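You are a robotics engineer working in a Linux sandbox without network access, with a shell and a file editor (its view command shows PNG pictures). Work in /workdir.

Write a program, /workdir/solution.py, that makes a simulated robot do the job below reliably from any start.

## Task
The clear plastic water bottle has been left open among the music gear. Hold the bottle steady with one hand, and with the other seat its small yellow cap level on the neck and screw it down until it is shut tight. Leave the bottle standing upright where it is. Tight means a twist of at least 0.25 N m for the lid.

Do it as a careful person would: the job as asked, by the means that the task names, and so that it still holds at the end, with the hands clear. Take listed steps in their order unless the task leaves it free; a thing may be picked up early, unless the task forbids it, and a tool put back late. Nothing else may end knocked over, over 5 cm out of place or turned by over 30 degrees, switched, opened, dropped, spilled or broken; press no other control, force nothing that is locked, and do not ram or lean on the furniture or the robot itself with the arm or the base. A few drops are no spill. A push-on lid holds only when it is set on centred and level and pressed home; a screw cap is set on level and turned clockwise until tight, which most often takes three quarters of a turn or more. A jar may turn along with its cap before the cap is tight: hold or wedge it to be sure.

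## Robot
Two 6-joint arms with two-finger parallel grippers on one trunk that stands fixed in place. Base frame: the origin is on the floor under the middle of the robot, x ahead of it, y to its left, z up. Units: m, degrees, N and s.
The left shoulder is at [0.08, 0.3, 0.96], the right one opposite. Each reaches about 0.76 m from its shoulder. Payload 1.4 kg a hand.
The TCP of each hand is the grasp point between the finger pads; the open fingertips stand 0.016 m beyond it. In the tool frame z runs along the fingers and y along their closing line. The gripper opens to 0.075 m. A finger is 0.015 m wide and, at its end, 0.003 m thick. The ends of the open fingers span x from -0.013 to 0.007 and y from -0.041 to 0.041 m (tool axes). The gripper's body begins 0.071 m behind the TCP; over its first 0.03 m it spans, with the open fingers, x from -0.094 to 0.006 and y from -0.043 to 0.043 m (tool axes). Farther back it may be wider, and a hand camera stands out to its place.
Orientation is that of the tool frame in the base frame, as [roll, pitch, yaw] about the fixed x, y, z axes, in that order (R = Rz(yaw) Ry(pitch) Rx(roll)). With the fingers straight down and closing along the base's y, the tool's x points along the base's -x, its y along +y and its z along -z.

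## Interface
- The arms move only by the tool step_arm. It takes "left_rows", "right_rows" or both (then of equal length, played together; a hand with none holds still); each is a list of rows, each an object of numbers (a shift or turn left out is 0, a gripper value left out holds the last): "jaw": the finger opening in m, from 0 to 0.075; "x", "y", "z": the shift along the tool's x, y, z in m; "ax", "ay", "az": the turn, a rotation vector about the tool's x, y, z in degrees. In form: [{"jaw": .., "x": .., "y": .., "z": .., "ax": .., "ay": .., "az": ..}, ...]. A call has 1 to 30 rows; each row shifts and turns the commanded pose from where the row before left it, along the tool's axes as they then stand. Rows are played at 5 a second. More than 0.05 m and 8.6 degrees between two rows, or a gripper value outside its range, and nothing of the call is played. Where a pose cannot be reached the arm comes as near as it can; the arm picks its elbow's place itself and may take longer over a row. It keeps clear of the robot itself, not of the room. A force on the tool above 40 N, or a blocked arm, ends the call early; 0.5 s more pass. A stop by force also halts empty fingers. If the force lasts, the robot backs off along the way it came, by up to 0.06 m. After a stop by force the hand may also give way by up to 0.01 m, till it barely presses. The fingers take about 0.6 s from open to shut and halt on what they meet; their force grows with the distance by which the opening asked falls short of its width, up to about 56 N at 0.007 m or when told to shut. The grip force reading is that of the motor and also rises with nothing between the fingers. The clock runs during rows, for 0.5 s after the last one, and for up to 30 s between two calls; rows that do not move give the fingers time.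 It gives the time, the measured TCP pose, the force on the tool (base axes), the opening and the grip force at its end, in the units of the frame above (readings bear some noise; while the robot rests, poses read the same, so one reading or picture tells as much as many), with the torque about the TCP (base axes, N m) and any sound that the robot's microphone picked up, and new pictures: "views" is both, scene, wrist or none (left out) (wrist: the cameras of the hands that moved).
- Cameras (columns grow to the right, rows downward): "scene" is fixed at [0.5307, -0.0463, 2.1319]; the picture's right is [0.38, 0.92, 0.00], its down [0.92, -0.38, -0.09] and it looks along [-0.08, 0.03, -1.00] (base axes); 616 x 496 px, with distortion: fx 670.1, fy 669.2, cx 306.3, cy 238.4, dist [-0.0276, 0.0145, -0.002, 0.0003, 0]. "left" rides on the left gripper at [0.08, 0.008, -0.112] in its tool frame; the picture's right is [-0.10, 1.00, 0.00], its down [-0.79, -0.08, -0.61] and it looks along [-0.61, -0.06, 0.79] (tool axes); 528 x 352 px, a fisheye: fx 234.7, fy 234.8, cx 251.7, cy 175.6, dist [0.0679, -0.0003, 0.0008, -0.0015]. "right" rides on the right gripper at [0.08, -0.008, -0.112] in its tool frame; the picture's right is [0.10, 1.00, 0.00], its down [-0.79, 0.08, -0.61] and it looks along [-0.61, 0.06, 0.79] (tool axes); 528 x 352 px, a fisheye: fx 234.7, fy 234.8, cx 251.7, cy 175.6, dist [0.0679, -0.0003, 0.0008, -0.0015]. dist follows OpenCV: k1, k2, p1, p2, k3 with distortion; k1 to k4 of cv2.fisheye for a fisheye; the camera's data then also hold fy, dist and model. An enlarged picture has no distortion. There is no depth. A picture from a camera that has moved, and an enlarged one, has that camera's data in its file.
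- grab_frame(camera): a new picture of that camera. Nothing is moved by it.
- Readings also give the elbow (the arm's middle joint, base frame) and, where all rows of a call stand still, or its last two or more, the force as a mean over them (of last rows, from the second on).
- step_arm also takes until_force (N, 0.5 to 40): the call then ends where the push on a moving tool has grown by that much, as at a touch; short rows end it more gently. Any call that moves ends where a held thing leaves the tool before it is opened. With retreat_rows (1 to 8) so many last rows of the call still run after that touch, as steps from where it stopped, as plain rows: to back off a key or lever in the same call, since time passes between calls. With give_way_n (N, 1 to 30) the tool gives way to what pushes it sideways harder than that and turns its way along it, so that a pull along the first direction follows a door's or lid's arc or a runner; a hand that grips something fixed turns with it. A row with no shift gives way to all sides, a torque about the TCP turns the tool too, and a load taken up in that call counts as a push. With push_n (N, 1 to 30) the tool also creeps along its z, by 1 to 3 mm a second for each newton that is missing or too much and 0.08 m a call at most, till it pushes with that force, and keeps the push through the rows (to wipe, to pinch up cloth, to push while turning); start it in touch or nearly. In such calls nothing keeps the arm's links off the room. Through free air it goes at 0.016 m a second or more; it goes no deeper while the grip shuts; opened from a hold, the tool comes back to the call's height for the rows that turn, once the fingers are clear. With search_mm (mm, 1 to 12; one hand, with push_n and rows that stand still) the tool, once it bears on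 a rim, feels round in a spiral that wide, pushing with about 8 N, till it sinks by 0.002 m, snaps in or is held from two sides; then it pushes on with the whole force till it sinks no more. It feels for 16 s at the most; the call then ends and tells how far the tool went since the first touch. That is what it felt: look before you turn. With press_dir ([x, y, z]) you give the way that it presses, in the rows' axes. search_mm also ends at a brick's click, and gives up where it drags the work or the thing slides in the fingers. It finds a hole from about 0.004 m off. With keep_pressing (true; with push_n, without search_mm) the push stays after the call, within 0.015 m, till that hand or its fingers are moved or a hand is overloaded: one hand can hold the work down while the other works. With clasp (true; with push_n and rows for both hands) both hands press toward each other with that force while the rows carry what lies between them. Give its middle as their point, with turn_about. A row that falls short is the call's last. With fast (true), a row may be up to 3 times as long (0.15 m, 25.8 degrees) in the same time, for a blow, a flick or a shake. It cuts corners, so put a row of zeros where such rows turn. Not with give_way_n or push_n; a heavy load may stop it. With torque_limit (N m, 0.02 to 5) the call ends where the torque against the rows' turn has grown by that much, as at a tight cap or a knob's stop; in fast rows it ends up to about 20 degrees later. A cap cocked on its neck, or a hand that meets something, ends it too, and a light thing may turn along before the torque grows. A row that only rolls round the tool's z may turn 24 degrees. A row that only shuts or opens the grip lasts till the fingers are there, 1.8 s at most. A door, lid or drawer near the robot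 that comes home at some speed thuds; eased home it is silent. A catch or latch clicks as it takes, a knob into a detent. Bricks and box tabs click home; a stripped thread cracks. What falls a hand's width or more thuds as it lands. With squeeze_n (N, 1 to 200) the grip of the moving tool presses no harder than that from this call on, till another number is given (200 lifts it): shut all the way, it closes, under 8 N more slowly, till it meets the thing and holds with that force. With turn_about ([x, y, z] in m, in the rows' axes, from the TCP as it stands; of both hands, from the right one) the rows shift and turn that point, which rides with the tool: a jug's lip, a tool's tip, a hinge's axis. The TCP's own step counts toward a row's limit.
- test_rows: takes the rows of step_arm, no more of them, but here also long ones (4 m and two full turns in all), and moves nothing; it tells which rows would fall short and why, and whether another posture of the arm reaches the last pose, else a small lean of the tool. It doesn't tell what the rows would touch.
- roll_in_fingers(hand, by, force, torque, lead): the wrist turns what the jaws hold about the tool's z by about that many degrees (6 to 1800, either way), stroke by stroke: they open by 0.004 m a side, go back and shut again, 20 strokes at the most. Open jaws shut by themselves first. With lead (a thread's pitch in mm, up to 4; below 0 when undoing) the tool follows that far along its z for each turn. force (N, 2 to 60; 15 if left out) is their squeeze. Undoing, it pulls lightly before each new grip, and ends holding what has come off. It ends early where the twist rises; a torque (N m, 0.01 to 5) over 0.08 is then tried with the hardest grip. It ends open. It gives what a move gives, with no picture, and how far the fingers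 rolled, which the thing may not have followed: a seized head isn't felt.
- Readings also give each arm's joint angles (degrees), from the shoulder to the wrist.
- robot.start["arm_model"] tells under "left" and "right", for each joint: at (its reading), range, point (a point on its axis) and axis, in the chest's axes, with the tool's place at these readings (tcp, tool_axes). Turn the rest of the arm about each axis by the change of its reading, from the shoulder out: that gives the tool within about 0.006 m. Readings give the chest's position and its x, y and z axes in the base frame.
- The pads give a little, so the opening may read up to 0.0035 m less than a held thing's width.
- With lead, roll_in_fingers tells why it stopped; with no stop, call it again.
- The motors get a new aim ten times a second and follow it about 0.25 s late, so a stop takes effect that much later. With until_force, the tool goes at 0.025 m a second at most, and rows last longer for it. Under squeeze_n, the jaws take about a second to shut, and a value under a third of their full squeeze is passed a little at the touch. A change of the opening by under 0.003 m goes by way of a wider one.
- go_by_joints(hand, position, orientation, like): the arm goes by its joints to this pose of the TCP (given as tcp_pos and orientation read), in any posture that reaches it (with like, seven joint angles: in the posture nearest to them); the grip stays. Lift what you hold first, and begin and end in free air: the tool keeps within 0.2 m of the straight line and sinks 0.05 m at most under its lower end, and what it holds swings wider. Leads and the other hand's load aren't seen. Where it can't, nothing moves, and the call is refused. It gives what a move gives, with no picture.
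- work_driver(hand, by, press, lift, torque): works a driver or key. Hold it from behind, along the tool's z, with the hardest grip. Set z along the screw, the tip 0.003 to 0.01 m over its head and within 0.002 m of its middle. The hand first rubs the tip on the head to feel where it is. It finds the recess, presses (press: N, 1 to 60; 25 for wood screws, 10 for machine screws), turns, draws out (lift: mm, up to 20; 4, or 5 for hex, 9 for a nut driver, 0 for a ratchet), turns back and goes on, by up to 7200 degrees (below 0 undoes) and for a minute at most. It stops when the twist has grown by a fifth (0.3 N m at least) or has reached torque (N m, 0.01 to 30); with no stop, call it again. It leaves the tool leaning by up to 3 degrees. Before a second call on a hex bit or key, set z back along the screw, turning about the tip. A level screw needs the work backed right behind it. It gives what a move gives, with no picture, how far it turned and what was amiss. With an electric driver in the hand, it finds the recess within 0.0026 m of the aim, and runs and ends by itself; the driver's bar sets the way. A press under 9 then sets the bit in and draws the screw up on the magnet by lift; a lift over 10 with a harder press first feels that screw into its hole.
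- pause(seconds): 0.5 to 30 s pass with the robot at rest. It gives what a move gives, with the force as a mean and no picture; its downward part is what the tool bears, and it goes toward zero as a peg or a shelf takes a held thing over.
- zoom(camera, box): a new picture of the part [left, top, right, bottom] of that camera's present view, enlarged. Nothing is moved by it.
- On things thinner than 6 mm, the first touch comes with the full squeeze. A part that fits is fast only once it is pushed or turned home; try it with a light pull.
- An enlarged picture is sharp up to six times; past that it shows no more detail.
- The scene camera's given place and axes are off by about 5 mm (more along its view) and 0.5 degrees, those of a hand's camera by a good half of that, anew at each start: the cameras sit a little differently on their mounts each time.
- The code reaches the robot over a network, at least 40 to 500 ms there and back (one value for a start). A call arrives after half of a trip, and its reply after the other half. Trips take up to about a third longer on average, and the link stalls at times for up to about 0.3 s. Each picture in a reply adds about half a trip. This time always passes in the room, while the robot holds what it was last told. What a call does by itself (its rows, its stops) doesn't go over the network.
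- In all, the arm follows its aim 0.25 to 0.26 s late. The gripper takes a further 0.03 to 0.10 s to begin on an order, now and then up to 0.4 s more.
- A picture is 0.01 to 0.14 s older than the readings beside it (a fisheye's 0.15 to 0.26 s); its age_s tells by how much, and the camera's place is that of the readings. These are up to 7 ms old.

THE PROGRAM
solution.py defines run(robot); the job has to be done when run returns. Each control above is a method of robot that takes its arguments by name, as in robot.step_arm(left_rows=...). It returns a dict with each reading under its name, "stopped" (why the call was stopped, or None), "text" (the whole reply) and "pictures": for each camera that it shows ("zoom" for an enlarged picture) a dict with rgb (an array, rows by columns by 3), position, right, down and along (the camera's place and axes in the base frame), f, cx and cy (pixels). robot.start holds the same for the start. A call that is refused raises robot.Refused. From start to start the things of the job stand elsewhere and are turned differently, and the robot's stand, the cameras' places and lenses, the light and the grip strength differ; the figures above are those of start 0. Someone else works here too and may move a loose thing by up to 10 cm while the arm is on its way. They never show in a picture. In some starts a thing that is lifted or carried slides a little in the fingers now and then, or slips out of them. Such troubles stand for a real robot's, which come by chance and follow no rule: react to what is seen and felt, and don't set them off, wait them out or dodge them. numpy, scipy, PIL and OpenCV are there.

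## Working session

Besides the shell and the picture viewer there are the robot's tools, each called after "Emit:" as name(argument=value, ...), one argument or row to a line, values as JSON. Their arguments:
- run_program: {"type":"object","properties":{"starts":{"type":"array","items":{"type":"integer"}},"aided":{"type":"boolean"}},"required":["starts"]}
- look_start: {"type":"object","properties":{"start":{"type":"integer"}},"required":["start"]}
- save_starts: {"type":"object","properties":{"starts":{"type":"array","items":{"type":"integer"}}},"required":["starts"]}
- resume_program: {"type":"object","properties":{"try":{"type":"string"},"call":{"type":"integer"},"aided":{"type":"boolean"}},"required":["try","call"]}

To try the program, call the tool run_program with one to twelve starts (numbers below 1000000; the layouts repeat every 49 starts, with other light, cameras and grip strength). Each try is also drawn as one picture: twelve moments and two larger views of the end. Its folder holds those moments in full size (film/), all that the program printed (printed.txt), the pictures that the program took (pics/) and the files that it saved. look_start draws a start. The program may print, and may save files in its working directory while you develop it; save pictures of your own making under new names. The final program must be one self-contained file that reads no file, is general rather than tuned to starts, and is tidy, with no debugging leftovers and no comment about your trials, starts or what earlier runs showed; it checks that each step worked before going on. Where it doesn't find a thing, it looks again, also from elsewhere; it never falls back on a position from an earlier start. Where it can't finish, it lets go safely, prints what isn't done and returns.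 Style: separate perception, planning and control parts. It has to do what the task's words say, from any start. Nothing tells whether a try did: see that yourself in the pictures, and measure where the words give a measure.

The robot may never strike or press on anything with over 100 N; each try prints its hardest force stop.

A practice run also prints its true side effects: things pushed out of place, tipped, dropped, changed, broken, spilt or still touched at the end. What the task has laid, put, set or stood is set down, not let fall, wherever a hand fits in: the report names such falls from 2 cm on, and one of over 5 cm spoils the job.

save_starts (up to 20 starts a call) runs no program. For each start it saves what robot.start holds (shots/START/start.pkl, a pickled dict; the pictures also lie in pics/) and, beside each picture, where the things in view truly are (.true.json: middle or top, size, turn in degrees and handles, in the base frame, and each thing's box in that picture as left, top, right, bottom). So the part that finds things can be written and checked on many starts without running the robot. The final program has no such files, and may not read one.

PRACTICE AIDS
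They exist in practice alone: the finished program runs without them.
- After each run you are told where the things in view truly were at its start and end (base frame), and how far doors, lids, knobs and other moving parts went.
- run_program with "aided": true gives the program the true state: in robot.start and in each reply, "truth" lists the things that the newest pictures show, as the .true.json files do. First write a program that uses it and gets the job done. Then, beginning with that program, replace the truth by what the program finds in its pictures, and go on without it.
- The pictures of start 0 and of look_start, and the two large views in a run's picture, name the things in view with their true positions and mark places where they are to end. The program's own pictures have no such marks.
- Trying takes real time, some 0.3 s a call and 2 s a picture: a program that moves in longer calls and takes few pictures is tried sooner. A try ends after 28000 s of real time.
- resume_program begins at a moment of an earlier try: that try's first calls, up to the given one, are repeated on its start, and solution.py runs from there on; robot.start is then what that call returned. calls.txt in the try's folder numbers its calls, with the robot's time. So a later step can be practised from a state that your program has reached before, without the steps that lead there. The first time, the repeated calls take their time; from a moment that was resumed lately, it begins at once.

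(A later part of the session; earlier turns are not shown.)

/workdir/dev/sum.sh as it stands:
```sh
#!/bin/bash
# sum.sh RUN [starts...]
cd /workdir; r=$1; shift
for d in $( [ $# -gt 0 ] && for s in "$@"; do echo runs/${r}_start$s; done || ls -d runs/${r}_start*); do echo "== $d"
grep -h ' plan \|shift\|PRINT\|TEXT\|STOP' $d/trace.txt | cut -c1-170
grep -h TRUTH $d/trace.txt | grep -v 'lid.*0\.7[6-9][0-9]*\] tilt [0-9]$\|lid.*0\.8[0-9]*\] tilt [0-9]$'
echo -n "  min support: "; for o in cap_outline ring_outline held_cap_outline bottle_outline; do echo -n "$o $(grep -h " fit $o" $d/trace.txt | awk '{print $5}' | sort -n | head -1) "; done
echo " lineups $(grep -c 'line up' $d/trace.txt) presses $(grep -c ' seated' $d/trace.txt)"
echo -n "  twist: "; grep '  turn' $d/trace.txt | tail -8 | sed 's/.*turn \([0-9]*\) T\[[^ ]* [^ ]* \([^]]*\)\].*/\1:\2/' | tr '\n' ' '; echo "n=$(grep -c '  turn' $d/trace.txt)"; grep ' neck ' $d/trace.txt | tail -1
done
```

Emit:
run_program(
  starts=[1005,2006,3008,4016,5024,6028,7030,8033,9039,10041,11017,12022],
  aided=true,
)

```text
start 1005: the program ran to its end; ended at 233 s after 160 calls; force stops 0; side effects: none; picture: runs/022_start1005/film.png
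truly, at the start (base frame, m): water bottle middle [0.532, -0.01, 0.856], turned -52.0 degrees; tape record key middle [0.479, 0.306, 0.793], slid to -0.0 (shut 0.0, open 0.002); tape play key middle [0.501, 0.284, 0.793], slid to -0.0 (shut 0.0, open 0.002); tape rewind key middle [0.524, 0.261, 0.793], slid to -0.0 (shut 0.0, open 0.002); cassette middle [0.389, 0.403, 0.756], turned -37.0 degrees; tape stop key middle [0.547, 0.238, 0.793], slid to -0.0 (shut 0.0, open 0.002); tape recorder lid middle [0.57, 0.33, 0.807], turned to -0.0 degrees (shut 0.0, open 100.0); cassette middle [0.456, 0.47, 0.756], turned -46.0 degrees; tape recorder middle [0.587, 0.346, 0.778], turned -45.0 degrees; sponge middle [0.265, 0.506, 0.766]; cassette middle [0.523, 0.537, 0.756], turned -55.0 degrees; rechargeable battery middle [0.304, 0.575, 0.757], turned -5.0 degrees; marker pen middle [0.696, 0.265, 0.759], turned 40.0 degrees; velvet record brush middle [0.665, 0.127, 0.763], turned -35.0 degrees; rechargeable battery middle [0.324, 0.621, 0.757], turned -35.0 degrees; lid middle [0.651, -0.085, 0.756], turned -45.0 degrees
truly, at the end (base frame, m): water bottle middle [0.534, -0.009, 0.856], turned -49.0 degrees; tape record key middle [0.479, 0.306, 0.793], slid to -0.0 (shut 0.0, open 0.002); lid middle [0.534, -0.009, 0.96], turned 101.0 degrees; tape play key middle [0.501, 0.284, 0.793], slid to -0.0 (shut 0.0, open 0.002); tape rewind key middle [0.524, 0.261, 0.793], slid to -0.0 (shut 0.0, open 0.002); tape stop key middle [0.547, 0.238, 0.793], slid to -0.0 (shut 0.0, open 0.002); tape recorder lid middle [0.57, 0.33, 0.807], turned to -0.0 degrees (shut 0.0, open 100.0); cassette middle [0.389, 0.403, 0.756], turned -37.0 degrees; tape recorder middle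 [0.587, 0.346, 0.778], turned -45.0 degrees; cassette middle [0.456, 0.47, 0.756], turned -46.0 degrees; sponge middle [0.265, 0.506, 0.766]
truly, parts that move: tape record key slides from 0 (shut) to 2 (open) mm: -0 at the start, -0 to -0 on the way, -0 at the end; tape play key slides from 0 (shut) to 2 (open) mm: -0 at the start, -0 to -0 on the way, -0 at the end; tape rewind key slides from 0 (shut) to 2 (open) mm: -0 at the start, -0 to -0 on the way, -0 at the end; tape stop key slides from 0 (shut) to 2 (open) mm: -0 at the start, -0 to -0 on the way, -0 at the end; tape recorder lid turns from 0 (shut) to 100 (open) degrees: -0 at the start, -0 to -0 on the way, -0 at the end; speed switch slides from 0 (shut) to 30 (open) mm: 0 at the start, 0 to 0 on the way, 0 at the end; platter turns from 0 (shut) to 360 (open) degrees: -0 at the start, -0 to -0 on the way, -0 at the end; record player volume knob turns from -140 (shut) to 140 (open) degrees: -140 at the start, -140 to -140 on the way, -140 at the end
The cap is screwed on tight and the bottle stands free.
calls 160 clock 233.1

start 2006: the program crashed; ended at 532 s after 484 calls; force stops 0; side effects: water is still touched; picture: runs/022_start2006/film.png
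truly, at the start (base frame, m): water bottle middle [0.526, 0.102, 0.856], turned -90.0 degrees; tape record key middle [0.479, 0.377, 0.793], slid to -0.0 (shut 0.0, open 0.002); tape play key middle [0.501, 0.354, 0.793], slid to -0.0 (shut 0.0, open 0.002); tape rewind key middle [0.524, 0.332, 0.793], slid to -0.0 (shut 0.0, open 0.002); tape stop key middle [0.547, 0.309, 0.793], slid to -0.0 (shut 0.0, open 0.002); tape recorder lid middle [0.57, 0.401, 0.807], turned to -0.0 degrees (shut 0.0, open 100.0); cassette middle [0.389, 0.474, 0.756], turned -37.0 degrees; tape recorder middle [0.587, 0.417, 0.778], turned -45.0 degrees; cassette middle [0.456, 0.541, 0.756], turned -46.0 degrees; velvet record brush middle [0.665, 0.198, 0.763], turned -35.0 degrees; marker pen middle [0.696, 0.336, 0.759], turned 40.0 degrees; sponge middle [0.265, 0.576, 0.766]; cassette middle [0.523, 0.608, 0.756], turned -55.0 degrees; rechargeable battery middle [0.304, 0.645, 0.757], turned -5.0 degrees; top desk drawers desk drawer middle [0.46, 0.22, 0.504], slid to 0.0 (shut 0.0, open 0.385); lid middle [0.651, -0.014, 0.756], turned -45.0 degrees
truly, at the end (base frame, m): water bottle middle [0.528, 0.1, 0.857], turned -91.0 degrees; lid middle [0.528, 0.1, 0.962], turned 37.0 degrees; velvet record brush middle [0.665, 0.198, 0.763], turned -35.0 degrees; tape stop key middle [0.547, 0.309, 0.793], slid to -0.0 (shut 0.0, open 0.002); tape rewind key middle [0.524, 0.332, 0.793], slid to -0.0 (shut 0.0, open 0.002); tape play key middle [0.501, 0.354, 0.793], slid to -0.0 (shut 0.0, open 0.002); marker pen middle [0.696, 0.336, 0.759], turned 40.0 degrees; tape recorder lid middle [0.57, 0.401, 0.807], turned to -0.0 degrees (shut 0.0, open 100.0); tape recorder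 middle [0.587, 0.417, 0.778], turned -45.0 degrees; speed switch middle [0.853, 0.012, 0.806], slid to 0.0 (shut 0.0, open 0.03); top desk drawers desk drawer middle [0.46, 0.22, 0.504], slid to 0.0 (shut 0.0, open 0.385); platter middle [0.904, 0.126, 0.807], turned to -0.0 degrees (shut 0.0, open 360.0); record player middle [0.926, 0.092, 0.804], turned -45.0 degrees; cassette middle [0.389, 0.474, 0.756], turned -37.0 degrees; record player start key middle [0.923, -0.046, 0.802], slid to -0.0 (shut 0.0, open 0.002)
truly, parts that move: tape record key slides from 0 (shut) to 2 (open) mm: -0 at the start, -0 to -0 on the way, -0 at the end; tape play key slides from 0 (shut) to 2 (open) mm: -0 at the start, -0 to -0 on the way, -0 at the end; tape rewind key slides from 0 (shut) to 2 (open) mm: -0 at the start, -0 to -0 on the way, -0 at the end; tape stop key slides from 0 (shut) to 2 (open) mm: -0 at the start, -0 to -0 on the way, -0 at the end; tape recorder lid turns from 0 (shut) to 100 (open) degrees: -0 at the start, -0 to -0 on the way, -0 at the end; top desk drawers desk drawer slides from 0 (shut) to 385 (open) mm: 0 at the start, 0 to 0 on the way, 0 at the end; record player start key slides from 0 (shut) to 2 (open) mm: -0 at the start, -0 to -0 on the way, -0 at the end; platter turns from 0 (shut) to 360 (open) degrees: -0 at the start, -0 to -0 on the way, -0 at the end
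Setback: the cap does not take the thread.
Setback: the cap does not take the thread.
Looking for the bottle again: the bottle is no longer where it was seen.
Setback: the fingers missed the cap.
calls 484 clock 532.2
Traceback (most recent call last):
  File "solution.py", line 1320, in run
    try: _run(Spy(robot))
         ~~~~^^^^^^^^^^^^
  File "solution.py", line 1269, in run
    job.work()
    ~~~~~~~~^^
  File "solution.py", line 932, in work
    self.cap_bottle()
    ~~~~~~~~~~~~~~~^^
  File "solution.py", line 1102, in cap_bottle
    self.come_over_neck()
    ~~~~~~~~~~~~~~~~~~~^^
  File "solution.py", line 1147, in come_over_neck
    self.look_at_held_cap(0.022)
    ~~~~~~~~~~~~~~~~~~~~~^^^^^^^
  File "solution.py", line 1128, in look_at_held_cap
    return self.look_at_neck(self.capper.pose @ self.grasp, reach)
                             ~~~~~~~~~~~~~~~~~^~~~~~~~~~~~
  File "solution.py", line 74, in __matmul__
    return Pose(self.point(other.p), self.R @ other.R)
                           ^^^^^^^
AttributeError: 'NoneType' object has no attribute 'p'

start 3008: the program ran to its end; ended at 256 s after 207 calls; force stops 0; side effects: none; picture: runs/022_start3008/film.png
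truly, at the start (base frame, m): water bottle middle [0.611, 0.055, 0.856], turned 135.0 degrees; tape record key middle [0.514, 0.412, 0.793], slid to -0.0 (shut 0.0, open 0.002); tape play key middle [0.537, 0.39, 0.793], slid to -0.0 (shut 0.0, open 0.002); tape rewind key middle [0.559, 0.367, 0.793], slid to -0.0 (shut 0.0, open 0.002); tape stop key middle [0.582, 0.344, 0.793], slid to -0.0 (shut 0.0, open 0.002); cassette middle [0.424, 0.509, 0.756], turned -37.0 degrees; tape recorder lid middle [0.606, 0.436, 0.807], turned to -0.0 degrees (shut 0.0, open 100.0); tape recorder middle [0.622, 0.453, 0.778], turned -45.0 degrees; cassette middle [0.491, 0.576, 0.756], turned -46.0 degrees; velvet record brush middle [0.7, 0.233, 0.763], turned -35.0 degrees; sponge middle [0.301, 0.612, 0.766]; marker pen middle [0.732, 0.371, 0.759], turned 40.0 degrees; top desk drawers desk drawer middle [0.495, 0.255, 0.504], slid to 0.0 (shut 0.0, open 0.385); cassette middle [0.559, 0.643, 0.756], turned -55.0 degrees; rechargeable battery middle [0.34, 0.681, 0.757], turned -5.0 degrees; lid middle [0.686, 0.021, 0.756], turned -45.0 degrees
truly, at the end (base frame, m): water bottle middle [0.61, 0.055, 0.856], turned 134.0 degrees; lid middle [0.61, 0.055, 0.96], turned 39.0 degrees; tape record key middle [0.514, 0.412, 0.793], slid to -0.0 (shut 0.0, open 0.002); tape play key middle [0.537, 0.39, 0.793], slid to -0.0 (shut 0.0, open 0.002); tape rewind key middle [0.559, 0.367, 0.793], slid to -0.0 (shut 0.0, open 0.002); tape stop key middle [0.582, 0.344, 0.793], slid to -0.0 (shut 0.0, open 0.002); tape recorder lid middle [0.606, 0.436, 0.807], turned to -0.0 degrees (shut 0.0, open 100.0); cassette middle [0.424, 0.509, 0.756], turned -37.0 degrees; tape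 recorder middle [0.622, 0.453, 0.778], turned -45.0 degrees
truly, parts that move: tape record key slides from 0 (shut) to 2 (open) mm: -0 at the start, -0 to -0 on the way, -0 at the end; tape play key slides from 0 (shut) to 2 (open) mm: -0 at the start, -0 to -0 on the way, -0 at the end; tape rewind key slides from 0 (shut) to 2 (open) mm: -0 at the start, -0 to -0 on the way, -0 at the end; tape stop key slides from 0 (shut) to 2 (open) mm: -0 at the start, -0 to -0 on the way, -0 at the end; tape recorder lid turns from 0 (shut) to 100 (open) degrees: -0 at the start, -0 to -0 on the way, -0 at the end; top desk drawers desk drawer slides from 0 (shut) to 385 (open) mm: 0 at the start, 0 to 0 on the way, 0 at the end; speed switch slides from 0 (shut) to 30 (open) mm: 0 at the start, 0 to 0 on the way, 0 at the end; record player start key slides from 0 (shut) to 2 (open) mm: -0 at the start, -0 to -0 on the way, -0 at the end
The cap is screwed on tight and the bottle stands free.
calls 207 clock 255.8

start 4016: the program ran to its end; ended at 225 s after 144 calls; force stops 0; side effects: none; picture: runs/022_start4016/film.png
truly, at the start (base frame, m): water bottle middle [0.424, -0.057, 0.856], turned 121.0 degrees; tape play key middle [0.431, 0.354, 0.793], slid to -0.0 (shut 0.0, open 0.002); tape rewind key middle [0.453, 0.332, 0.793], slid to -0.0 (shut 0.0, open 0.002); tape record key middle [0.408, 0.377, 0.793], slid to -0.0 (shut 0.0, open 0.002); tape stop key middle [0.476, 0.309, 0.793], slid to -0.0 (shut 0.0, open 0.002); tape recorder lid middle [0.5, 0.401, 0.807], turned to -0.0 degrees (shut 0.0, open 100.0); tape recorder middle [0.516, 0.417, 0.778], turned -45.0 degrees; cassette middle [0.318, 0.474, 0.756],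 turned -37.0 degrees; velvet record brush middle [0.594, 0.198, 0.763], turned -35.0 degrees; marker pen middle [0.626, 0.336, 0.759], turned 40.0 degrees; cassette middle [0.385, 0.541, 0.756], turned -46.0 degrees; cassette middle [0.453, 0.608, 0.756], turned -55.0 degrees; lid middle [0.58, -0.014, 0.756], turned -45.0 degrees; sponge middle [0.194, 0.576, 0.766]; top desk drawers desk drawer middle [0.389, 0.22, 0.504], slid to 0.0 (shut 0.0, open 0.385); cereal bowl middle [0.569, 0.689, 0.784], turned -45.0 degrees
truly, at the end (base frame, m): water bottle middle [0.425, -0.056, 0.856], turned 116.0 degrees; lid middle [0.425, -0.056, 0.96], turned 63.0 degrees; tape rewind key middle [0.453, 0.332, 0.793], slid to -0.0 (shut 0.0, open 0.002); tape play key middle [0.431, 0.354, 0.793], slid to -0.0 (shut 0.0, open 0.002); tape stop key middle [0.476, 0.309, 0.793], slid to -0.0 (shut 0.0, open 0.002); tape record key middle [0.408, 0.377, 0.793], slid to -0.0 (shut 0.0, open 0.002); tape recorder lid middle [0.5, 0.401, 0.807], turned to -0.0 degrees (shut 0.0, open 100.0); tape recorder middle [0.516, 0.417, 0.778], turned -45.0 degrees; cassette middle [0.318, 0.474, 0.756], turned -37.0 degrees; velvet record brush middle [0.594, 0.198, 0.763], turned -35.0 degrees; marker pen middle [0.626, 0.336, 0.759], turned 40.0 degrees; cassette middle [0.385, 0.541, 0.756], turned -46.0 degrees
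truly, parts that move: tape play key slides from 0 (shut) to 2 (open) mm: -0 at the start, -0 to -0 on the way, -0 at the end; tape rewind key slides from 0 (shut) to 2 (open) mm: -0 at the start, -0 to -0 on the way, -0 at the end; tape record key slides from 0 (shut) to 2 (open) mm: -0 at the start, -0 to -0 on the way, -0 at the end; tape stop key slides from 0 (shut) to 2 (open) mm: -0 at the start, -0 to -0 on the way, -0 at the end; tape recorder lid turns from 0 (shut) to 100 (open) degrees: -0 at the start, -0 to -0 on the way, -0 at the end; top desk drawers desk drawer slides from 0 (shut) to 385 (open) mm: 0 at the start, 0 to 0 on the way, 0 at the end; speed switch slides from 0 (shut) to 30 (open) mm: 0 at the start, 0 to 0 on the way, 0 at the end; platter turns from 0 (shut) to 360 (open) degrees: -0 at the start, -0 to -0 on the way, -0 at the end
The cap is screwed on tight and the bottle stands free.
calls 144 clock 225.2

start 5024: the program ran to its end; ended at 465 s after 331 calls; force stops 0; side effects: none; picture: runs/022_start5024/film.png
truly, at the start (base frame, m): water bottle middle [0.548, -0.04, 0.856], turned 53.0 degrees; tape record key middle [0.514, 0.412, 0.793], slid to -0.0 (shut 0.0, open 0.002); tape play key middle [0.537, 0.39, 0.793], slid to -0.0 (shut 0.0, open 0.002); tape rewind key middle [0.559, 0.367, 0.793], slid to -0.0 (shut 0.0, open 0.002); tape stop key middle [0.582, 0.344, 0.793], slid to -0.0 (shut 0.0, open 0.002); cassette middle [0.424, 0.509, 0.756], turned -37.0 degrees; tape recorder lid middle [0.606, 0.436, 0.807], turned to -0.0 degrees (shut 0.0, open 100.0); tape recorder middle [0.622, 0.453, 0.778], turned -45.0 degrees; cassette middle [0.491, 0.576, 0.756], turned -46.0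 degrees; velvet record brush middle [0.7, 0.233, 0.763], turned -35.0 degrees; sponge middle [0.301, 0.612, 0.766]; marker pen middle [0.732, 0.371, 0.759], turned 40.0 degrees; top desk drawers desk drawer middle [0.495, 0.255, 0.504], slid to 0.0 (shut 0.0, open 0.385); cassette middle [0.559, 0.643, 0.756], turned -55.0 degrees; rechargeable battery middle [0.34, 0.681, 0.757], turned -5.0 degrees; lid middle [0.686, 0.021, 0.756], turned -45.0 degrees
truly, at the end (base frame, m): water bottle middle [0.547, -0.041, 0.856], turned 52.0 degrees; lid middle [0.547, -0.041, 0.96], turned 64.0 degrees; tape record key middle [0.514, 0.412, 0.793], slid to -0.0 (shut 0.0, open 0.002); tape play key middle [0.537, 0.39, 0.793], slid to -0.0 (shut 0.0, open 0.002); tape rewind key middle [0.559, 0.367, 0.793], slid to -0.0 (shut 0.0, open 0.002); tape stop key middle [0.582, 0.344, 0.793], slid to -0.0 (shut 0.0, open 0.002); tape recorder lid middle [0.606, 0.436, 0.807], turned to -0.0 degrees (shut 0.0, open 100.0); cassette middle [0.424, 0.509, 0.756], turned -37.0 degrees
truly, parts that move: tape record key slides from 0 (shut) to 2 (open) mm: -0 at the start, -0 to -0 on the way, -0 at the end; tape play key slides from 0 (shut) to 2 (open) mm: -0 at the start, -0 to -0 on the way, -0 at the end; tape rewind key slides from 0 (shut) to 2 (open) mm: -0 at the start, -0 to -0 on the way, -0 at the end; tape stop key slides from 0 (shut) to 2 (open) mm: -0 at the start, -0 to -0 on the way, -0 at the end; tape recorder lid turns from 0 (shut) to 100 (open) degrees: -0 at the start, -0 to -0 on the way, -0 at the end; top desk drawers desk drawer slides from 0 (shut) to 385 (open) mm: 0 at the start, 0 to 0 on the way, 0 at the end; speed switch slides from 0 (shut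) to 30 (open) mm: 0 at the start, 0 to 0 on the way, 0 at the end; platter turns from 0 (shut) to 360 (open) degrees: -0 at the start, -0 to -0 on the way, -0 at the end
Looking for the bottle again: the bottle is no longer where it was seen.
Looking for the bottle again: the bottle is no longer where it was seen.
Looking for the bottle again: the bottle is no longer where it was seen.
Setback: the bottle could not be taken hold of.
Looking for the bottle again: the bottle is no longer where it was seen.
Looking for the bottle again: the bottle is no longer where it was seen.
Looking for the bottle again: the bottle is no longer where it was seen.
Setback: the bottle could not be taken hold of.
Looking for the bottle again: the bottle is no longer where it was seen.
Looking for the bottle again: the bottle is no longer where it was seen.
Looking for the bottle again: the bottle is no longer where it was seen.
Setback: the bottle could not be taken hold of.
Looking for the bottle again: the bottle is no longer where it was seen.
Looking for the bottle again: the bottle is no longer where it was seen.
The cap is screwed on tight and the bottle stands free.
calls 331 clock 465.1

start 6028: the program ran to its end; ended at 187 s after 135 calls; force stops 0; side effects: none; picture: runs/022_start6028/film.png
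truly, at the start (base frame, m): water bottle middle [0.486, 0.093, 0.856], turned 111.0 degrees; tape record key middle [0.479, 0.377, 0.793], slid to -0.0 (shut 0.0, open 0.002); tape play key middle [0.501, 0.354, 0.793], slid to -0.0 (shut 0.0, open 0.002); tape rewind key middle [0.524, 0.332, 0.793], slid to -0.0 (shut 0.0, open 0.002); tape stop key middle [0.547, 0.309, 0.793], slid to -0.0 (shut 0.0, open 0.002); tape recorder lid middle [0.57, 0.401, 0.807], turned to -0.0 degrees (shut 0.0, open 100.0); cassette middle [0.389, 0.474, 0.756], turned -37.0 degrees; tape recorder middle [0.587, 0.417, 0.778], turned -45.0 degrees; cassette middle [0.456, 0.541, 0.756], turned -46.0 degrees; velvet record brush middle [0.665, 0.198, 0.763], turned -35.0 degrees; sponge middle [0.265, 0.576, 0.766]; marker pen middle [0.696, 0.336, 0.759], turned 40.0 degrees; cassette middle [0.523, 0.608, 0.756], turned -55.0 degrees; rechargeable battery middle [0.304, 0.645, 0.757], turned -5.0 degrees; top desk drawers desk drawer middle [0.46, 0.22, 0.504], slid to 0.0 (shut 0.0, open 0.385); lid middle [0.651, -0.014, 0.756], turned -45.0 degrees
truly, at the end (base frame, m): water bottle middle [0.484, 0.091, 0.856], turned 109.0 degrees; lid middle [0.484, 0.091, 0.96], turned 95.0 degrees; tape record key middle [0.479, 0.377, 0.793], slid to -0.0 (shut 0.0, open 0.002); tape play key middle [0.501, 0.354, 0.793], slid to -0.0 (shut 0.0, open 0.002); tape rewind key middle [0.524, 0.332, 0.793], slid to -0.0 (shut 0.0, open 0.002); tape stop key middle [0.547, 0.309, 0.793], slid to -0.0 (shut 0.0, open 0.002); tape recorder lid middle [0.57, 0.401, 0.807], turned to -0.0 degrees (shut 0.0, open 100.0); cassette middle [0.389, 0.474, 0.756], turned -37.0 degrees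; tape recorder middle [0.587, 0.417, 0.778], turned -45.0 degrees; velvet record brush middle [0.665, 0.198, 0.763], turned -35.0 degrees; cassette middle [0.456, 0.541, 0.756], turned -46.0 degrees
truly, parts that move: tape record key slides from 0 (shut) to 2 (open) mm: -0 at the start, -0 to -0 on the way, -0 at the end; tape play key slides from 0 (shut) to 2 (open) mm: -0 at the start, -0 to -0 on the way, -0 at the end; tape rewind key slides from 0 (shut) to 2 (open) mm: -0 at the start, -0 to -0 on the way, -0 at the end; tape stop key slides from 0 (shut) to 2 (open) mm: -0 at the start, -0 to -0 on the way, -0 at the end; tape recorder lid turns from 0 (shut) to 100 (open) degrees: -0 at the start, -0 to -0 on the way, -0 at the end; top desk drawers desk drawer slides from 0 (shut) to 385 (open) mm: 0 at the start, 0 to 0 on the way, 0 at the end; speed switch slides from 0 (shut) to 30 (open) mm: 0 at the start, 0 to 0 on the way, 0 at the end; platter turns from 0 (shut) to 360 (open) degrees: -0 at the start, -0 to -0 on the way, -0 at the end
The cap is screwed on tight and the bottle stands free.
calls 135 clock 187.2

start 7030: the program ran to its end; ended at 200 s after 133 calls; force stops 0; side effects: none; picture: runs/022_start7030/film.png
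truly, at the start (base frame, m): water bottle middle [0.469, -0.095, 0.856], turned 153.0 degrees; tape record key middle [0.443, 0.342, 0.793], slid to -0.0 (shut 0.0, open 0.002); tape play key middle [0.466, 0.319, 0.793], slid to -0.0 (shut 0.0, open 0.002); tape rewind key middle [0.489, 0.296, 0.793], slid to -0.0 (shut 0.0, open 0.002); tape stop key middle [0.511, 0.274, 0.793], slid to -0.0 (shut 0.0, open 0.002); tape recorder lid middle [0.535, 0.365, 0.807], turned to -0.0 degrees (shut 0.0, open 100.0); cassette middle [0.354, 0.438, 0.756], turned -37.0 degrees; tape recorder middle [0.552, 0.382, 0.778], turned -45.0 degrees; cassette middle [0.421, 0.506, 0.756], turned -46.0 degrees; marker pen middle [0.661, 0.301, 0.759], turned 40.0 degrees; velvet record brush middle [0.629, 0.163, 0.763], turned -35.0 degrees; cassette middle [0.488, 0.573, 0.756], turned -55.0 degrees; sponge middle [0.23, 0.541, 0.766]; rechargeable battery middle [0.269, 0.61, 0.757], turned -5.0 degrees; lid middle [0.615, -0.049, 0.756], turned -45.0 degrees; rechargeable battery middle [0.289, 0.656, 0.757], turned -35.0 degrees
truly, at the end (base frame, m): water bottle middle [0.471, -0.095, 0.856], turned 152.0 degrees; lid middle [0.471, -0.095, 0.96], turned 71.0 degrees; tape record key middle [0.443, 0.342, 0.793], slid to -0.0 (shut 0.0, open 0.002); tape play key middle [0.466, 0.319, 0.793], slid to -0.0 (shut 0.0, open 0.002); tape rewind key middle [0.489, 0.296, 0.793], slid to -0.0 (shut 0.0, open 0.002); tape stop key middle [0.511, 0.274, 0.793], slid to -0.0 (shut 0.0, open 0.002); tape recorder lid middle [0.535, 0.365, 0.807], turned to -0.0 degrees (shut 0.0, open 100.0); cassette middle [0.354, 0.438, 0.756], turned -37.0 degrees; tape recorder middle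 [0.552, 0.382, 0.778], turned -45.0 degrees; cassette middle [0.421, 0.506, 0.756], turned -46.0 degrees; velvet record brush middle [0.629, 0.163, 0.763], turned -35.0 degrees; marker pen middle [0.661, 0.301, 0.759], turned 40.0 degrees; sponge middle [0.23, 0.541, 0.766]
truly, parts that move: tape record key slides from 0 (shut) to 2 (open) mm: -0 at the start, -0 to -0 on the way, -0 at the end; tape play key slides from 0 (shut) to 2 (open) mm: -0 at the start, -0 to -0 on the way, -0 at the end; tape rewind key slides from 0 (shut) to 2 (open) mm: -0 at the start, -0 to -0 on the way, -0 at the end; tape stop key slides from 0 (shut) to 2 (open) mm: -0 at the start, -0 to -0 on the way, -0 at the end; tape recorder lid turns from 0 (shut) to 100 (open) degrees: -0 at the start, -0 to -0 on the way, -0 at the end; speed switch slides from 0 (shut) to 30 (open) mm: 0 at the start, 0 to 0 on the way, 0 at the end; platter turns from 0 (shut) to 360 (open) degrees: -0 at the start, -0 to -0 on the way, -0 at the end; record player start key slides from 0 (shut) to 2 (open) mm: -0 at the start, -0 to -0 on the way, -0 at the end
The cap is screwed on tight and the bottle stands free.
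calls 133 clock 199.4

start 8033: the program crashed; ended at 170 s after 154 calls; force stops 0; side effects: water is still touched; water/cap is still touched; picture: runs/022_start8033/film.png
truly, at the start (base frame, m): water bottle middle [0.526, 0.102, 0.856], turned -90.0 degrees; tape record key middle [0.479, 0.377, 0.793], slid to -0.0 (shut 0.0, open 0.002); tape play key middle [0.501, 0.354, 0.793], slid to -0.0 (shut 0.0, open 0.002); tape rewind key middle [0.524, 0.332, 0.793], slid to -0.0 (shut 0.0, open 0.002); tape stop key middle [0.547, 0.309, 0.793], slid to -0.0 (shut 0.0, open 0.002); tape recorder lid middle [0.57, 0.401, 0.807], turned to -0.0 degrees (shut 0.0, open 100.0); cassette middle [0.389, 0.474, 0.756], turned -37.0 degrees; tape recorder middle [0.587, 0.417, 0.778], turned -45.0 degrees; cassette middle [0.456, 0.541, 0.756], turned -46.0 degrees; velvet record brush middle [0.665, 0.198, 0.763], turned -35.0 degrees; marker pen middle [0.696, 0.336, 0.759], turned 40.0 degrees; sponge middle [0.265, 0.576, 0.766]; cassette middle [0.523, 0.608, 0.756], turned -55.0 degrees; rechargeable battery middle [0.304, 0.645, 0.757], turned -5.0 degrees; top desk drawers desk drawer middle [0.46, 0.22, 0.504], slid to 0.0 (shut 0.0, open 0.385); lid middle [0.651, -0.014, 0.756], turned -45.0 degrees
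truly, at the end (base frame, m): water bottle middle [0.521, 0.092, 0.857], turned -93.0 degrees; lid middle [0.521, 0.096, 0.963], turned -68.0 degrees; velvet record brush middle [0.665, 0.198, 0.763], turned -35.0 degrees; tape stop key middle [0.547, 0.309, 0.793], slid to -0.0 (shut 0.0, open 0.002); tape rewind key middle [0.524, 0.332, 0.793], slid to -0.0 (shut 0.0, open 0.002); tape play key middle [0.501, 0.354, 0.793], slid to -0.0 (shut 0.0, open 0.002); tape recorder lid middle [0.57, 0.401, 0.807], turned to -0.0 degrees (shut 0.0, open 100.0); marker pen middle [0.696, 0.336, 0.759], turned 40.0 degrees; tape recorder middle [0.587, 0.417, 0.778], turned -45.0 degrees; speed switch middle [0.853, 0.012, 0.806], slid to 0.0 (shut 0.0, open 0.03); top desk drawers desk drawer middle [0.46, 0.22, 0.504], slid to 0.0 (shut 0.0, open 0.385); platter middle [0.904, 0.126, 0.807], turned to -0.0 degrees (shut 0.0, open 360.0); record player middle [0.926, 0.092, 0.804], turned -45.0 degrees; cassette middle [0.389, 0.474, 0.756], turned -37.0 degrees
truly, parts that move: tape record key slides from 0 (shut) to 2 (open) mm: -0 at the start, -0 to -0 on the way, -0 at the end; tape play key slides from 0 (shut) to 2 (open) mm: -0 at the start, -0 to -0 on the way, -0 at the end; tape rewind key slides from 0 (shut) to 2 (open) mm: -0 at the start, -0 to -0 on the way, -0 at the end; tape stop key slides from 0 (shut) to 2 (open) mm: -0 at the start, -0 to -0 on the way, -0 at the end; tape recorder lid turns from 0 (shut) to 100 (open) degrees: -0 at the start, -0 to -0 on the way, -0 at the end; top desk drawers desk drawer slides from 0 (shut) to 385 (open) mm: 0 at the start, 0 to 0 on the way, 0 at the end; platter turns from 0 (shut) to 360 (open) degrees: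 -0 at the start, -0 to -0 on the way, -0 at the end; record player volume knob turns from -140 (shut) to 140 (open) degrees: -140 at the start, -140 to -140 on the way, -140 at the end
Setback: the fingers missed the cap.
calls 154 clock 169.9
Traceback (most recent call last):
  File "solution.py", line 1320, in run
    try: _run(Spy(robot))
         ~~~~^^^^^^^^^^^^
  File "solution.py", line 1273, in run
    job.let_go()
    ~~~~~~~~~~^^
  File "solution.py", line 1256, in let_go
    arm.leave()
    ~~~~~~~~~^^
  File "solution.py", line 799, in leave
    self.move(self.way_in[-1], 0.012 if self.pose.gap_to(self.way_in[-1])[0] < 0.07 else 0.025)
    ~~~~~~~~~^^^^^^^^^^^^^^^^^^^^^^^^^^^^^^^^^^^^^^^^^^^^^^^^^^^^^^^^^^^^^^^^^^^^^^^^^^^^^^^^^^
  File "solution.py", line 789, in move
    self.trace(line(self.pose, target, stride, 7.0), jaw, press)
    ~~~~~~~~~~^^^^^^^^^^^^^^^^^^^^^^^^^^^^^^^^^^^^^^^^^^^^^^^^^^
  File "solution.py", line 785, in trace
    self.play(aims[1:] + aims[-1:], jaw)
    ~~~~~~~~~^^^^^^^^^^^^^^^^^^^^^^^^^^^
  File "solution.py", line 762, in play
    raise Trouble(reply["stopped"])
<run_path>.Trouble: stopped in row 4 (right hand): the held thing left the tool; the commanded pose is now the measured one

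start 9039: the program ran to its end; ended at 161 s after 123 calls; force stops 0; side effects: none; picture: runs/022_start9039/film.png
truly, at the start (base frame, m): water bottle middle [0.469, -0.095, 0.856], turned 153.0 degrees; tape record key middle [0.443, 0.342, 0.793], slid to -0.0 (shut 0.0, open 0.002); tape play key middle [0.466, 0.319, 0.793], slid to -0.0 (shut 0.0, open 0.002); tape rewind key middle [0.489, 0.296, 0.793], slid to -0.0 (shut 0.0, open 0.002); tape stop key middle [0.511, 0.274, 0.793], slid to -0.0 (shut 0.0, open 0.002); tape recorder lid middle [0.535, 0.365, 0.807], turned to -0.0 degrees (shut 0.0, open 100.0); cassette middle [0.354, 0.438, 0.756], turned -37.0 degrees; tape recorder middle [0.552, 0.382, 0.778], turned -45.0 degrees; cassette middle [0.421, 0.506, 0.756], turned -46.0 degrees; marker pen middle [0.661, 0.301, 0.759], turned 40.0 degrees; velvet record brush middle [0.629, 0.163, 0.763], turned -35.0 degrees; cassette middle [0.488, 0.573, 0.756], turned -55.0 degrees; sponge middle [0.23, 0.541, 0.766]; lid middle [0.615, -0.049, 0.756], turned -45.0 degrees; rechargeable battery middle [0.269, 0.61, 0.757], turned -5.0 degrees; rechargeable battery middle [0.289, 0.656, 0.757], turned -35.0 degrees
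truly, at the end (base frame, m): water bottle middle [0.471, -0.095, 0.856], turned 152.0 degrees; lid middle [0.471, -0.095, 0.96], turned 69.0 degrees; tape record key middle [0.443, 0.342, 0.793], slid to -0.0 (shut 0.0, open 0.002); tape play key middle [0.466, 0.319, 0.793], slid to -0.0 (shut 0.0, open 0.002); tape rewind key middle [0.489, 0.296, 0.793], slid to -0.0 (shut 0.0, open 0.002); tape stop key middle [0.511, 0.274, 0.793], slid to -0.0 (shut 0.0, open 0.002); tape recorder lid middle [0.535, 0.365, 0.807], turned to -0.0 degrees (shut 0.0, open 100.0); cassette middle [0.354, 0.438, 0.756], turned -37.0 degrees; tape recorder middle [0.552, 0.382, 0.778], turned -45.0 degrees; cassette middle [0.421, 0.506, 0.756], turned -46.0 degrees; velvet record brush middle [0.629, 0.163, 0.763], turned -35.0 degrees; marker pen middle [0.661, 0.301, 0.759], turned 40.0 degrees; sponge middle [0.23, 0.541, 0.766]
truly, parts that move: tape record key slides from 0 (shut) to 2 (open) mm: -0 at the start, -0 to -0 on the way, -0 at the end; tape play key slides from 0 (shut) to 2 (open) mm: -0 at the start, -0 to -0 on the way, -0 at the end; tape rewind key slides from 0 (shut) to 2 (open) mm: -0 at the start, -0 to -0 on the way, -0 at the end; tape stop key slides from 0 (shut) to 2 (open) mm: -0 at the start, -0 to -0 on the way, -0 at the end; tape recorder lid turns from 0 (shut) to 100 (open) degrees: -0 at the start, -0 to -0 on the way, -0 at the end; speed switch slides from 0 (shut) to 30 (open) mm: 0 at the start, 0 to 0 on the way, 0 at the end; platter turns from 0 (shut) to 360 (open) degrees: -0 at the start, -0 to -0 on the way, -0 at the end; record player start key slides from 0 (shut) to 2 (open) mm: -0 at the start, -0 to -0 on the way, -0 at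 the end
The cap is screwed on tight and the bottle stands free.
calls 123 clock 161.3

start 10041: the program ran to its end; ended at 221 s after 144 calls; force stops 0; side effects: none; picture: runs/022_start10041/film.png
truly, at the start (base frame, m): water bottle middle [0.506, 0.126, 0.856], turned -32.0 degrees; tape play key middle [0.466, 0.39, 0.793], slid to -0.0 (shut 0.0, open 0.002); tape rewind key middle [0.489, 0.367, 0.793], slid to -0.0 (shut 0.0, open 0.002); tape record key middle [0.443, 0.412, 0.793], slid to -0.0 (shut 0.0, open 0.002); tape stop key middle [0.511, 0.344, 0.793], slid to -0.0 (shut 0.0, open 0.002); tape recorder lid middle [0.535, 0.436, 0.807], turned to -0.0 degrees (shut 0.0, open 100.0); tape recorder middle [0.552, 0.453, 0.778], turned -45.0 degrees; cassette middle [0.354, 0.509, 0.756], turned -37.0 degrees; velvet record brush middle [0.629, 0.233, 0.763], turned -35.0 degrees; marker pen middle [0.661, 0.371, 0.759], turned 40.0 degrees; cassette middle [0.421, 0.576, 0.756], turned -46.0 degrees; sponge middle [0.23, 0.612, 0.766]; cassette middle [0.488, 0.643, 0.756], turned -55.0 degrees; lid middle [0.615, 0.021, 0.756], turned -45.0 degrees; top desk drawers desk drawer middle [0.425, 0.255, 0.504], slid to 0.0 (shut 0.0, open 0.385); rechargeable battery middle [0.269, 0.681, 0.757], turned -5.0 degrees
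truly, at the end (base frame, m): water bottle middle [0.506, 0.124, 0.856], turned -35.0 degrees; lid middle [0.506, 0.124, 0.96], turned 89.0 degrees; tape rewind key middle [0.489, 0.367, 0.793], slid to -0.0 (shut 0.0, open 0.002); tape play key middle [0.466, 0.39, 0.793], slid to -0.0 (shut 0.0, open 0.002); tape stop key middle [0.511, 0.344, 0.793], slid to -0.0 (shut 0.0, open 0.002); tape record key middle [0.443, 0.412, 0.793], slid to -0.0 (shut 0.0, open 0.002); tape recorder lid middle [0.535, 0.436, 0.807], turned to -0.0 degrees (shut 0.0, open 100.0); cassette middle [0.354, 0.509, 0.756], turned -37.0 degrees; tape recorder middle [0.552, 0.453, 0.778], turned -45.0 degrees; velvet record brush middle [0.629, 0.233, 0.763], turned -35.0 degrees
truly, parts that move: tape play key slides from 0 (shut) to 2 (open) mm: -0 at the start, -0 to -0 on the way, -0 at the end; tape rewind key slides from 0 (shut) to 2 (open) mm: -0 at the start, -0 to -0 on the way, -0 at the end; tape record key slides from 0 (shut) to 2 (open) mm: -0 at the start, -0 to -0 on the way, -0 at the end; tape stop key slides from 0 (shut) to 2 (open) mm: -0 at the start, -0 to -0 on the way, -0 at the end; tape recorder lid turns from 0 (shut) to 100 (open) degrees: -0 at the start, -0 to -0 on the way, -0 at the end; top desk drawers desk drawer slides from 0 (shut) to 385 (open) mm: 0 at the start, 0 to 0 on the way, 0 at the end; speed switch slides from 0 (shut) to 30 (open) mm: 0 at the start, 0 to 0 on the way, 0 at the end; record player start key slides from 0 (shut) to 2 (open) mm: -0 at the start, -0 to -0 on the way, -0 at the end
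The cap is screwed on tight and the bottle stands free.
calls 144 clock 220.9

start 11017: the program ran to its end; ended at 256 s after 225 calls; force stops 0; side effects: none; picture: runs/022_start11017/film.png
truly, at the start (base frame, m): water bottle middle [0.545, 0.107, 0.856], turned 29.0 degrees; tape record key middle [0.514, 0.412, 0.793], slid to -0.0 (shut 0.0, open 0.002); tape play key middle [0.537, 0.39, 0.793], slid to -0.0 (shut 0.0, open 0.002); tape rewind key middle [0.559, 0.367, 0.793], slid to -0.0 (shut 0.0, open 0.002); tape stop key middle [0.582, 0.344, 0.793], slid to -0.0 (shut 0.0, open 0.002); cassette middle [0.424, 0.509, 0.756], turned -37.0 degrees; tape recorder lid middle [0.606, 0.436, 0.807], turned to -0.0 degrees (shut 0.0, open 100.0); tape recorder middle [0.622, 0.453, 0.778], turned -45.0 degrees; cassette middle [0.491, 0.576, 0.756], turned -46.0 degrees; velvet record brush middle [0.7, 0.233, 0.763], turned -35.0 degrees; sponge middle [0.301, 0.612, 0.766]; top desk drawers desk drawer middle [0.495, 0.255, 0.504], slid to 0.0 (shut 0.0, open 0.385); cassette middle [0.559, 0.643, 0.756], turned -55.0 degrees; rechargeable battery middle [0.34, 0.681, 0.757], turned -5.0 degrees; lid middle [0.686, 0.021, 0.756], turned -45.0 degrees; rechargeable battery middle [0.36, 0.727, 0.757], turned -35.0 degrees
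truly, at the end (base frame, m): water bottle middle [0.545, 0.105, 0.856], turned 29.0 degrees; lid middle [0.545, 0.105, 0.96], turned 90.0 degrees; tape record key middle [0.514, 0.412, 0.793], slid to -0.0 (shut 0.0, open 0.002); tape play key middle [0.537, 0.39, 0.793], slid to -0.0 (shut 0.0, open 0.002); tape rewind key middle [0.559, 0.367, 0.793], slid to -0.0 (shut 0.0, open 0.002); tape stop key middle [0.582, 0.344, 0.793], slid to -0.0 (shut 0.0, open 0.002); tape recorder lid middle [0.606, 0.436, 0.807], turned to -0.0 degrees (shut 0.0, open 100.0); cassette middle [0.424, 0.509, 0.756], turned -37.0 degrees; tape recorder middle [0.622, 0.453, 0.778], turned -45.0 degrees
truly, parts that move: tape record key slides from 0 (shut) to 2 (open) mm: -0 at the start, -0 to -0 on the way, -0 at the end; tape play key slides from 0 (shut) to 2 (open) mm: -0 at the start, -0 to -0 on the way, -0 at the end; tape rewind key slides from 0 (shut) to 2 (open) mm: -0 at the start, -0 to -0 on the way, -0 at the end; tape stop key slides from 0 (shut) to 2 (open) mm: -0 at the start, -0 to -0 on the way, -0 at the end; tape recorder lid turns from 0 (shut) to 100 (open) degrees: -0 at the start, -0 to -0 on the way, -0 at the end; top desk drawers desk drawer slides from 0 (shut) to 385 (open) mm: 0 at the start, 0 to 0 on the way, 0 at the end; speed switch slides from 0 (shut) to 30 (open) mm: 0 at the start, 0 to 0 on the way, 0 at the end; record player start key slides from 0 (shut) to 2 (open) mm: -0 at the start, -0 to -0 on the way, -0 at the end
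Setback: the cap is no longer where it was seen.
Setback: the cap is no longer where it was seen.
The cap is screwed on tight and the bottle stands free.
calls 225 clock 256.2

start 12022: the program ran to its end; ended at 173 s after 130 calls; force stops 0; side effects: none; picture: runs/022_start12022/film.png
truly, at the start (base frame, m): water bottle middle [0.467, 0.074, 0.856], turned 159.0 degrees; tape record key middle [0.514, 0.412, 0.793], slid to -0.0 (shut 0.0, open 0.002); tape play key middle [0.537, 0.39, 0.793], slid to -0.0 (shut 0.0, open 0.002); tape rewind key middle [0.559, 0.367, 0.793], slid to -0.0 (shut 0.0, open 0.002); tape stop key middle [0.582, 0.344, 0.793], slid to -0.0 (shut 0.0, open 0.002); cassette middle [0.424, 0.509, 0.756], turned -37.0 degrees; tape recorder lid middle [0.606, 0.436, 0.807], turned to -0.0 degrees (shut 0.0, open 100.0); tape recorder middle [0.622, 0.453, 0.778], turned -45.0 degrees; cassette middle [0.491, 0.576, 0.756], turned -46.0 degrees; velvet record brush middle [0.7, 0.233, 0.763], turned -35.0 degrees; sponge middle [0.301, 0.612, 0.766]; marker pen middle [0.732, 0.371, 0.759], turned 40.0 degrees; top desk drawers desk drawer middle [0.495, 0.255, 0.504], slid to 0.0 (shut 0.0, open 0.385); cassette middle [0.559, 0.643, 0.756], turned -55.0 degrees; rechargeable battery middle [0.34, 0.681, 0.757], turned -5.0 degrees; lid middle [0.686, 0.021, 0.756], turned -45.0 degrees
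truly, at the end (base frame, m): water bottle middle [0.469, 0.073, 0.856], turned 159.0 degrees; lid middle [0.469, 0.073, 0.96], turned 93.0 degrees; tape rewind key middle [0.559, 0.367, 0.793], slid to -0.0 (shut 0.0, open 0.002); tape stop key middle [0.582, 0.344, 0.793], slid to -0.0 (shut 0.0, open 0.002); tape recorder lid middle [0.606, 0.436, 0.807], turned to -0.0 degrees (shut 0.0, open 100.0); cassette middle [0.424, 0.509, 0.756], turned -37.0 degrees; tape recorder middle [0.622, 0.453, 0.778], turned -45.0 degrees
truly, parts that move: tape record key slides from 0 (shut) to 2 (open) mm: -0 at the start, -0 to -0 on the way, -0 at the end; tape play key slides from 0 (shut) to 2 (open) mm: -0 at the start, -0 to -0 on the way, -0 at the end; tape rewind key slides from 0 (shut) to 2 (open) mm: -0 at the start, -0 to -0 on the way, -0 at the end; tape stop key slides from 0 (shut) to 2 (open) mm: -0 at the start, -0 to -0 on the way, -0 at the end; tape recorder lid turns from 0 (shut) to 100 (open) degrees: -0 at the start, -0 to -0 on the way, -0 at the end; top desk drawers desk drawer slides from 0 (shut) to 385 (open) mm: 0 at the start, 0 to 0 on the way, 0 at the end; speed switch slides from 0 (shut) to 30 (open) mm: 0 at the start, 0 to 0 on the way, 0 at the end; platter turns from 0 (shut) to 360 (open) degrees: -0 at the start, -0 to -0 on the way, -0 at the end
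The cap is screwed on tight and the bottle stands free.
calls 130 clock 172.6
```

```bash
cd /workdir; for s in 1005 3008 4016 5024 6028 7030 9039 10041 11017 12022; do dev/sum.sh 022 $s | grep -v 'Looking for\|twist\| neck \| plan \|tight and'; done | cut -c1-150
```

```text
== runs/022_start1005
  min support: cap_outline 0.902 ring_outline 0.740 held_cap_outline 0.790 bottle_outline 0.757  lineups 8 presses 4
== runs/022_start3008
 15  13.6 shift Pinch(right az38 l54 b12) [641.3 -39.1 750.0]
  min support: cap_outline 0.720 ring_outline 0.421 held_cap_outline 0.729 bottle_outline 0.506  lineups 6 presses 3
== runs/022_start4016
  min support: cap_outline 0.815 ring_outline 0.714 held_cap_outline 0.764 bottle_outline 0.608  lineups 5 presses 3
== runs/022_start5024
 56  78.6 PRINT Setback: the bottle could not be taken hold of.
120 169.3 PRINT Setback: the bottle could not be taken hold of.
182 258.5 PRINT Setback: the bottle could not be taken hold of.
126 180.7 TRUTH lid [0.686, 0.011, 0.769] -> [0.688, 0.01, 0.757] tilt 1
188 270.0 TRUTH lid [0.689, 0.009, 0.77] -> [0.69, 0.008, 0.757] tilt 1
  min support: cap_outline 0.769 ring_outline 0.475 held_cap_outline 0.813 bottle_outline 0.307  lineups 2 presses 2
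== runs/022_start6028
  min support: cap_outline 0.903 ring_outline 0.817 held_cap_outline 0.828 bottle_outline 0.796  lineups 2 presses 2
== runs/022_start7030
  min support: cap_outline 0.855 ring_outline 0.787 held_cap_outline 0.864 bottle_outline 0.662  lineups 2 presses 2
== runs/022_start9039
  min support: cap_outline 0.780 ring_outline 0.822 held_cap_outline 0.827 bottle_outline 0.659  lineups 2 presses 2
== runs/022_start10041
 48  75.0 TEXT right hand out of reach, approached as far as the arm can: row 10 (row 10: the arm is stretched; short by 0.004 m and 0.0 degrees)
 51  78.3 TEXT right hand out of reach, approached as far as the arm can: row 3 (row 3: the arm is stretched; short by 0.004 m and 0.0 degrees)
 54  81.7 TEXT right hand out of reach, approached as far as the arm can: row 3 (row 3: the arm is stretched; short by 0.004 m and 0.0 degrees)
 57  85.0 TEXT right hand out of reach, approached as far as the arm can: row 2 (row 2: the arm is stretched; short by 0.004 m and 0.0 degrees)
 60  88.1 TEXT right hand out of reach, approached as far as the arm can: row 2 (row 2: the arm is stretched; short by 0.005 m and 0.0 degrees)
  min support: cap_outline 0.845 ring_outline 0.663 held_cap_outline 0.500 bottle_outline 0.848  lineups 5 presses 1
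== runs/022_start11017
 15  13.4 shift Pinch(right az39 l54 b-12) [654.4 29.1 750.0]
 49  52.6 PRINT Setback: the cap is no longer where it was seen.
 69  73.3 PRINT Setback: the cap is no longer where it was seen.
  min support: cap_outline 0.345 ring_outline 0.566 held_cap_outline 0.783 bottle_outline 0.788  lineups 4 presses 2
== runs/022_start12022
  min support: cap_outline 0.740 ring_outline 0.834 held_cap_outline 0.759 bottle_outline 0.701  lineups 2 presses 2
```

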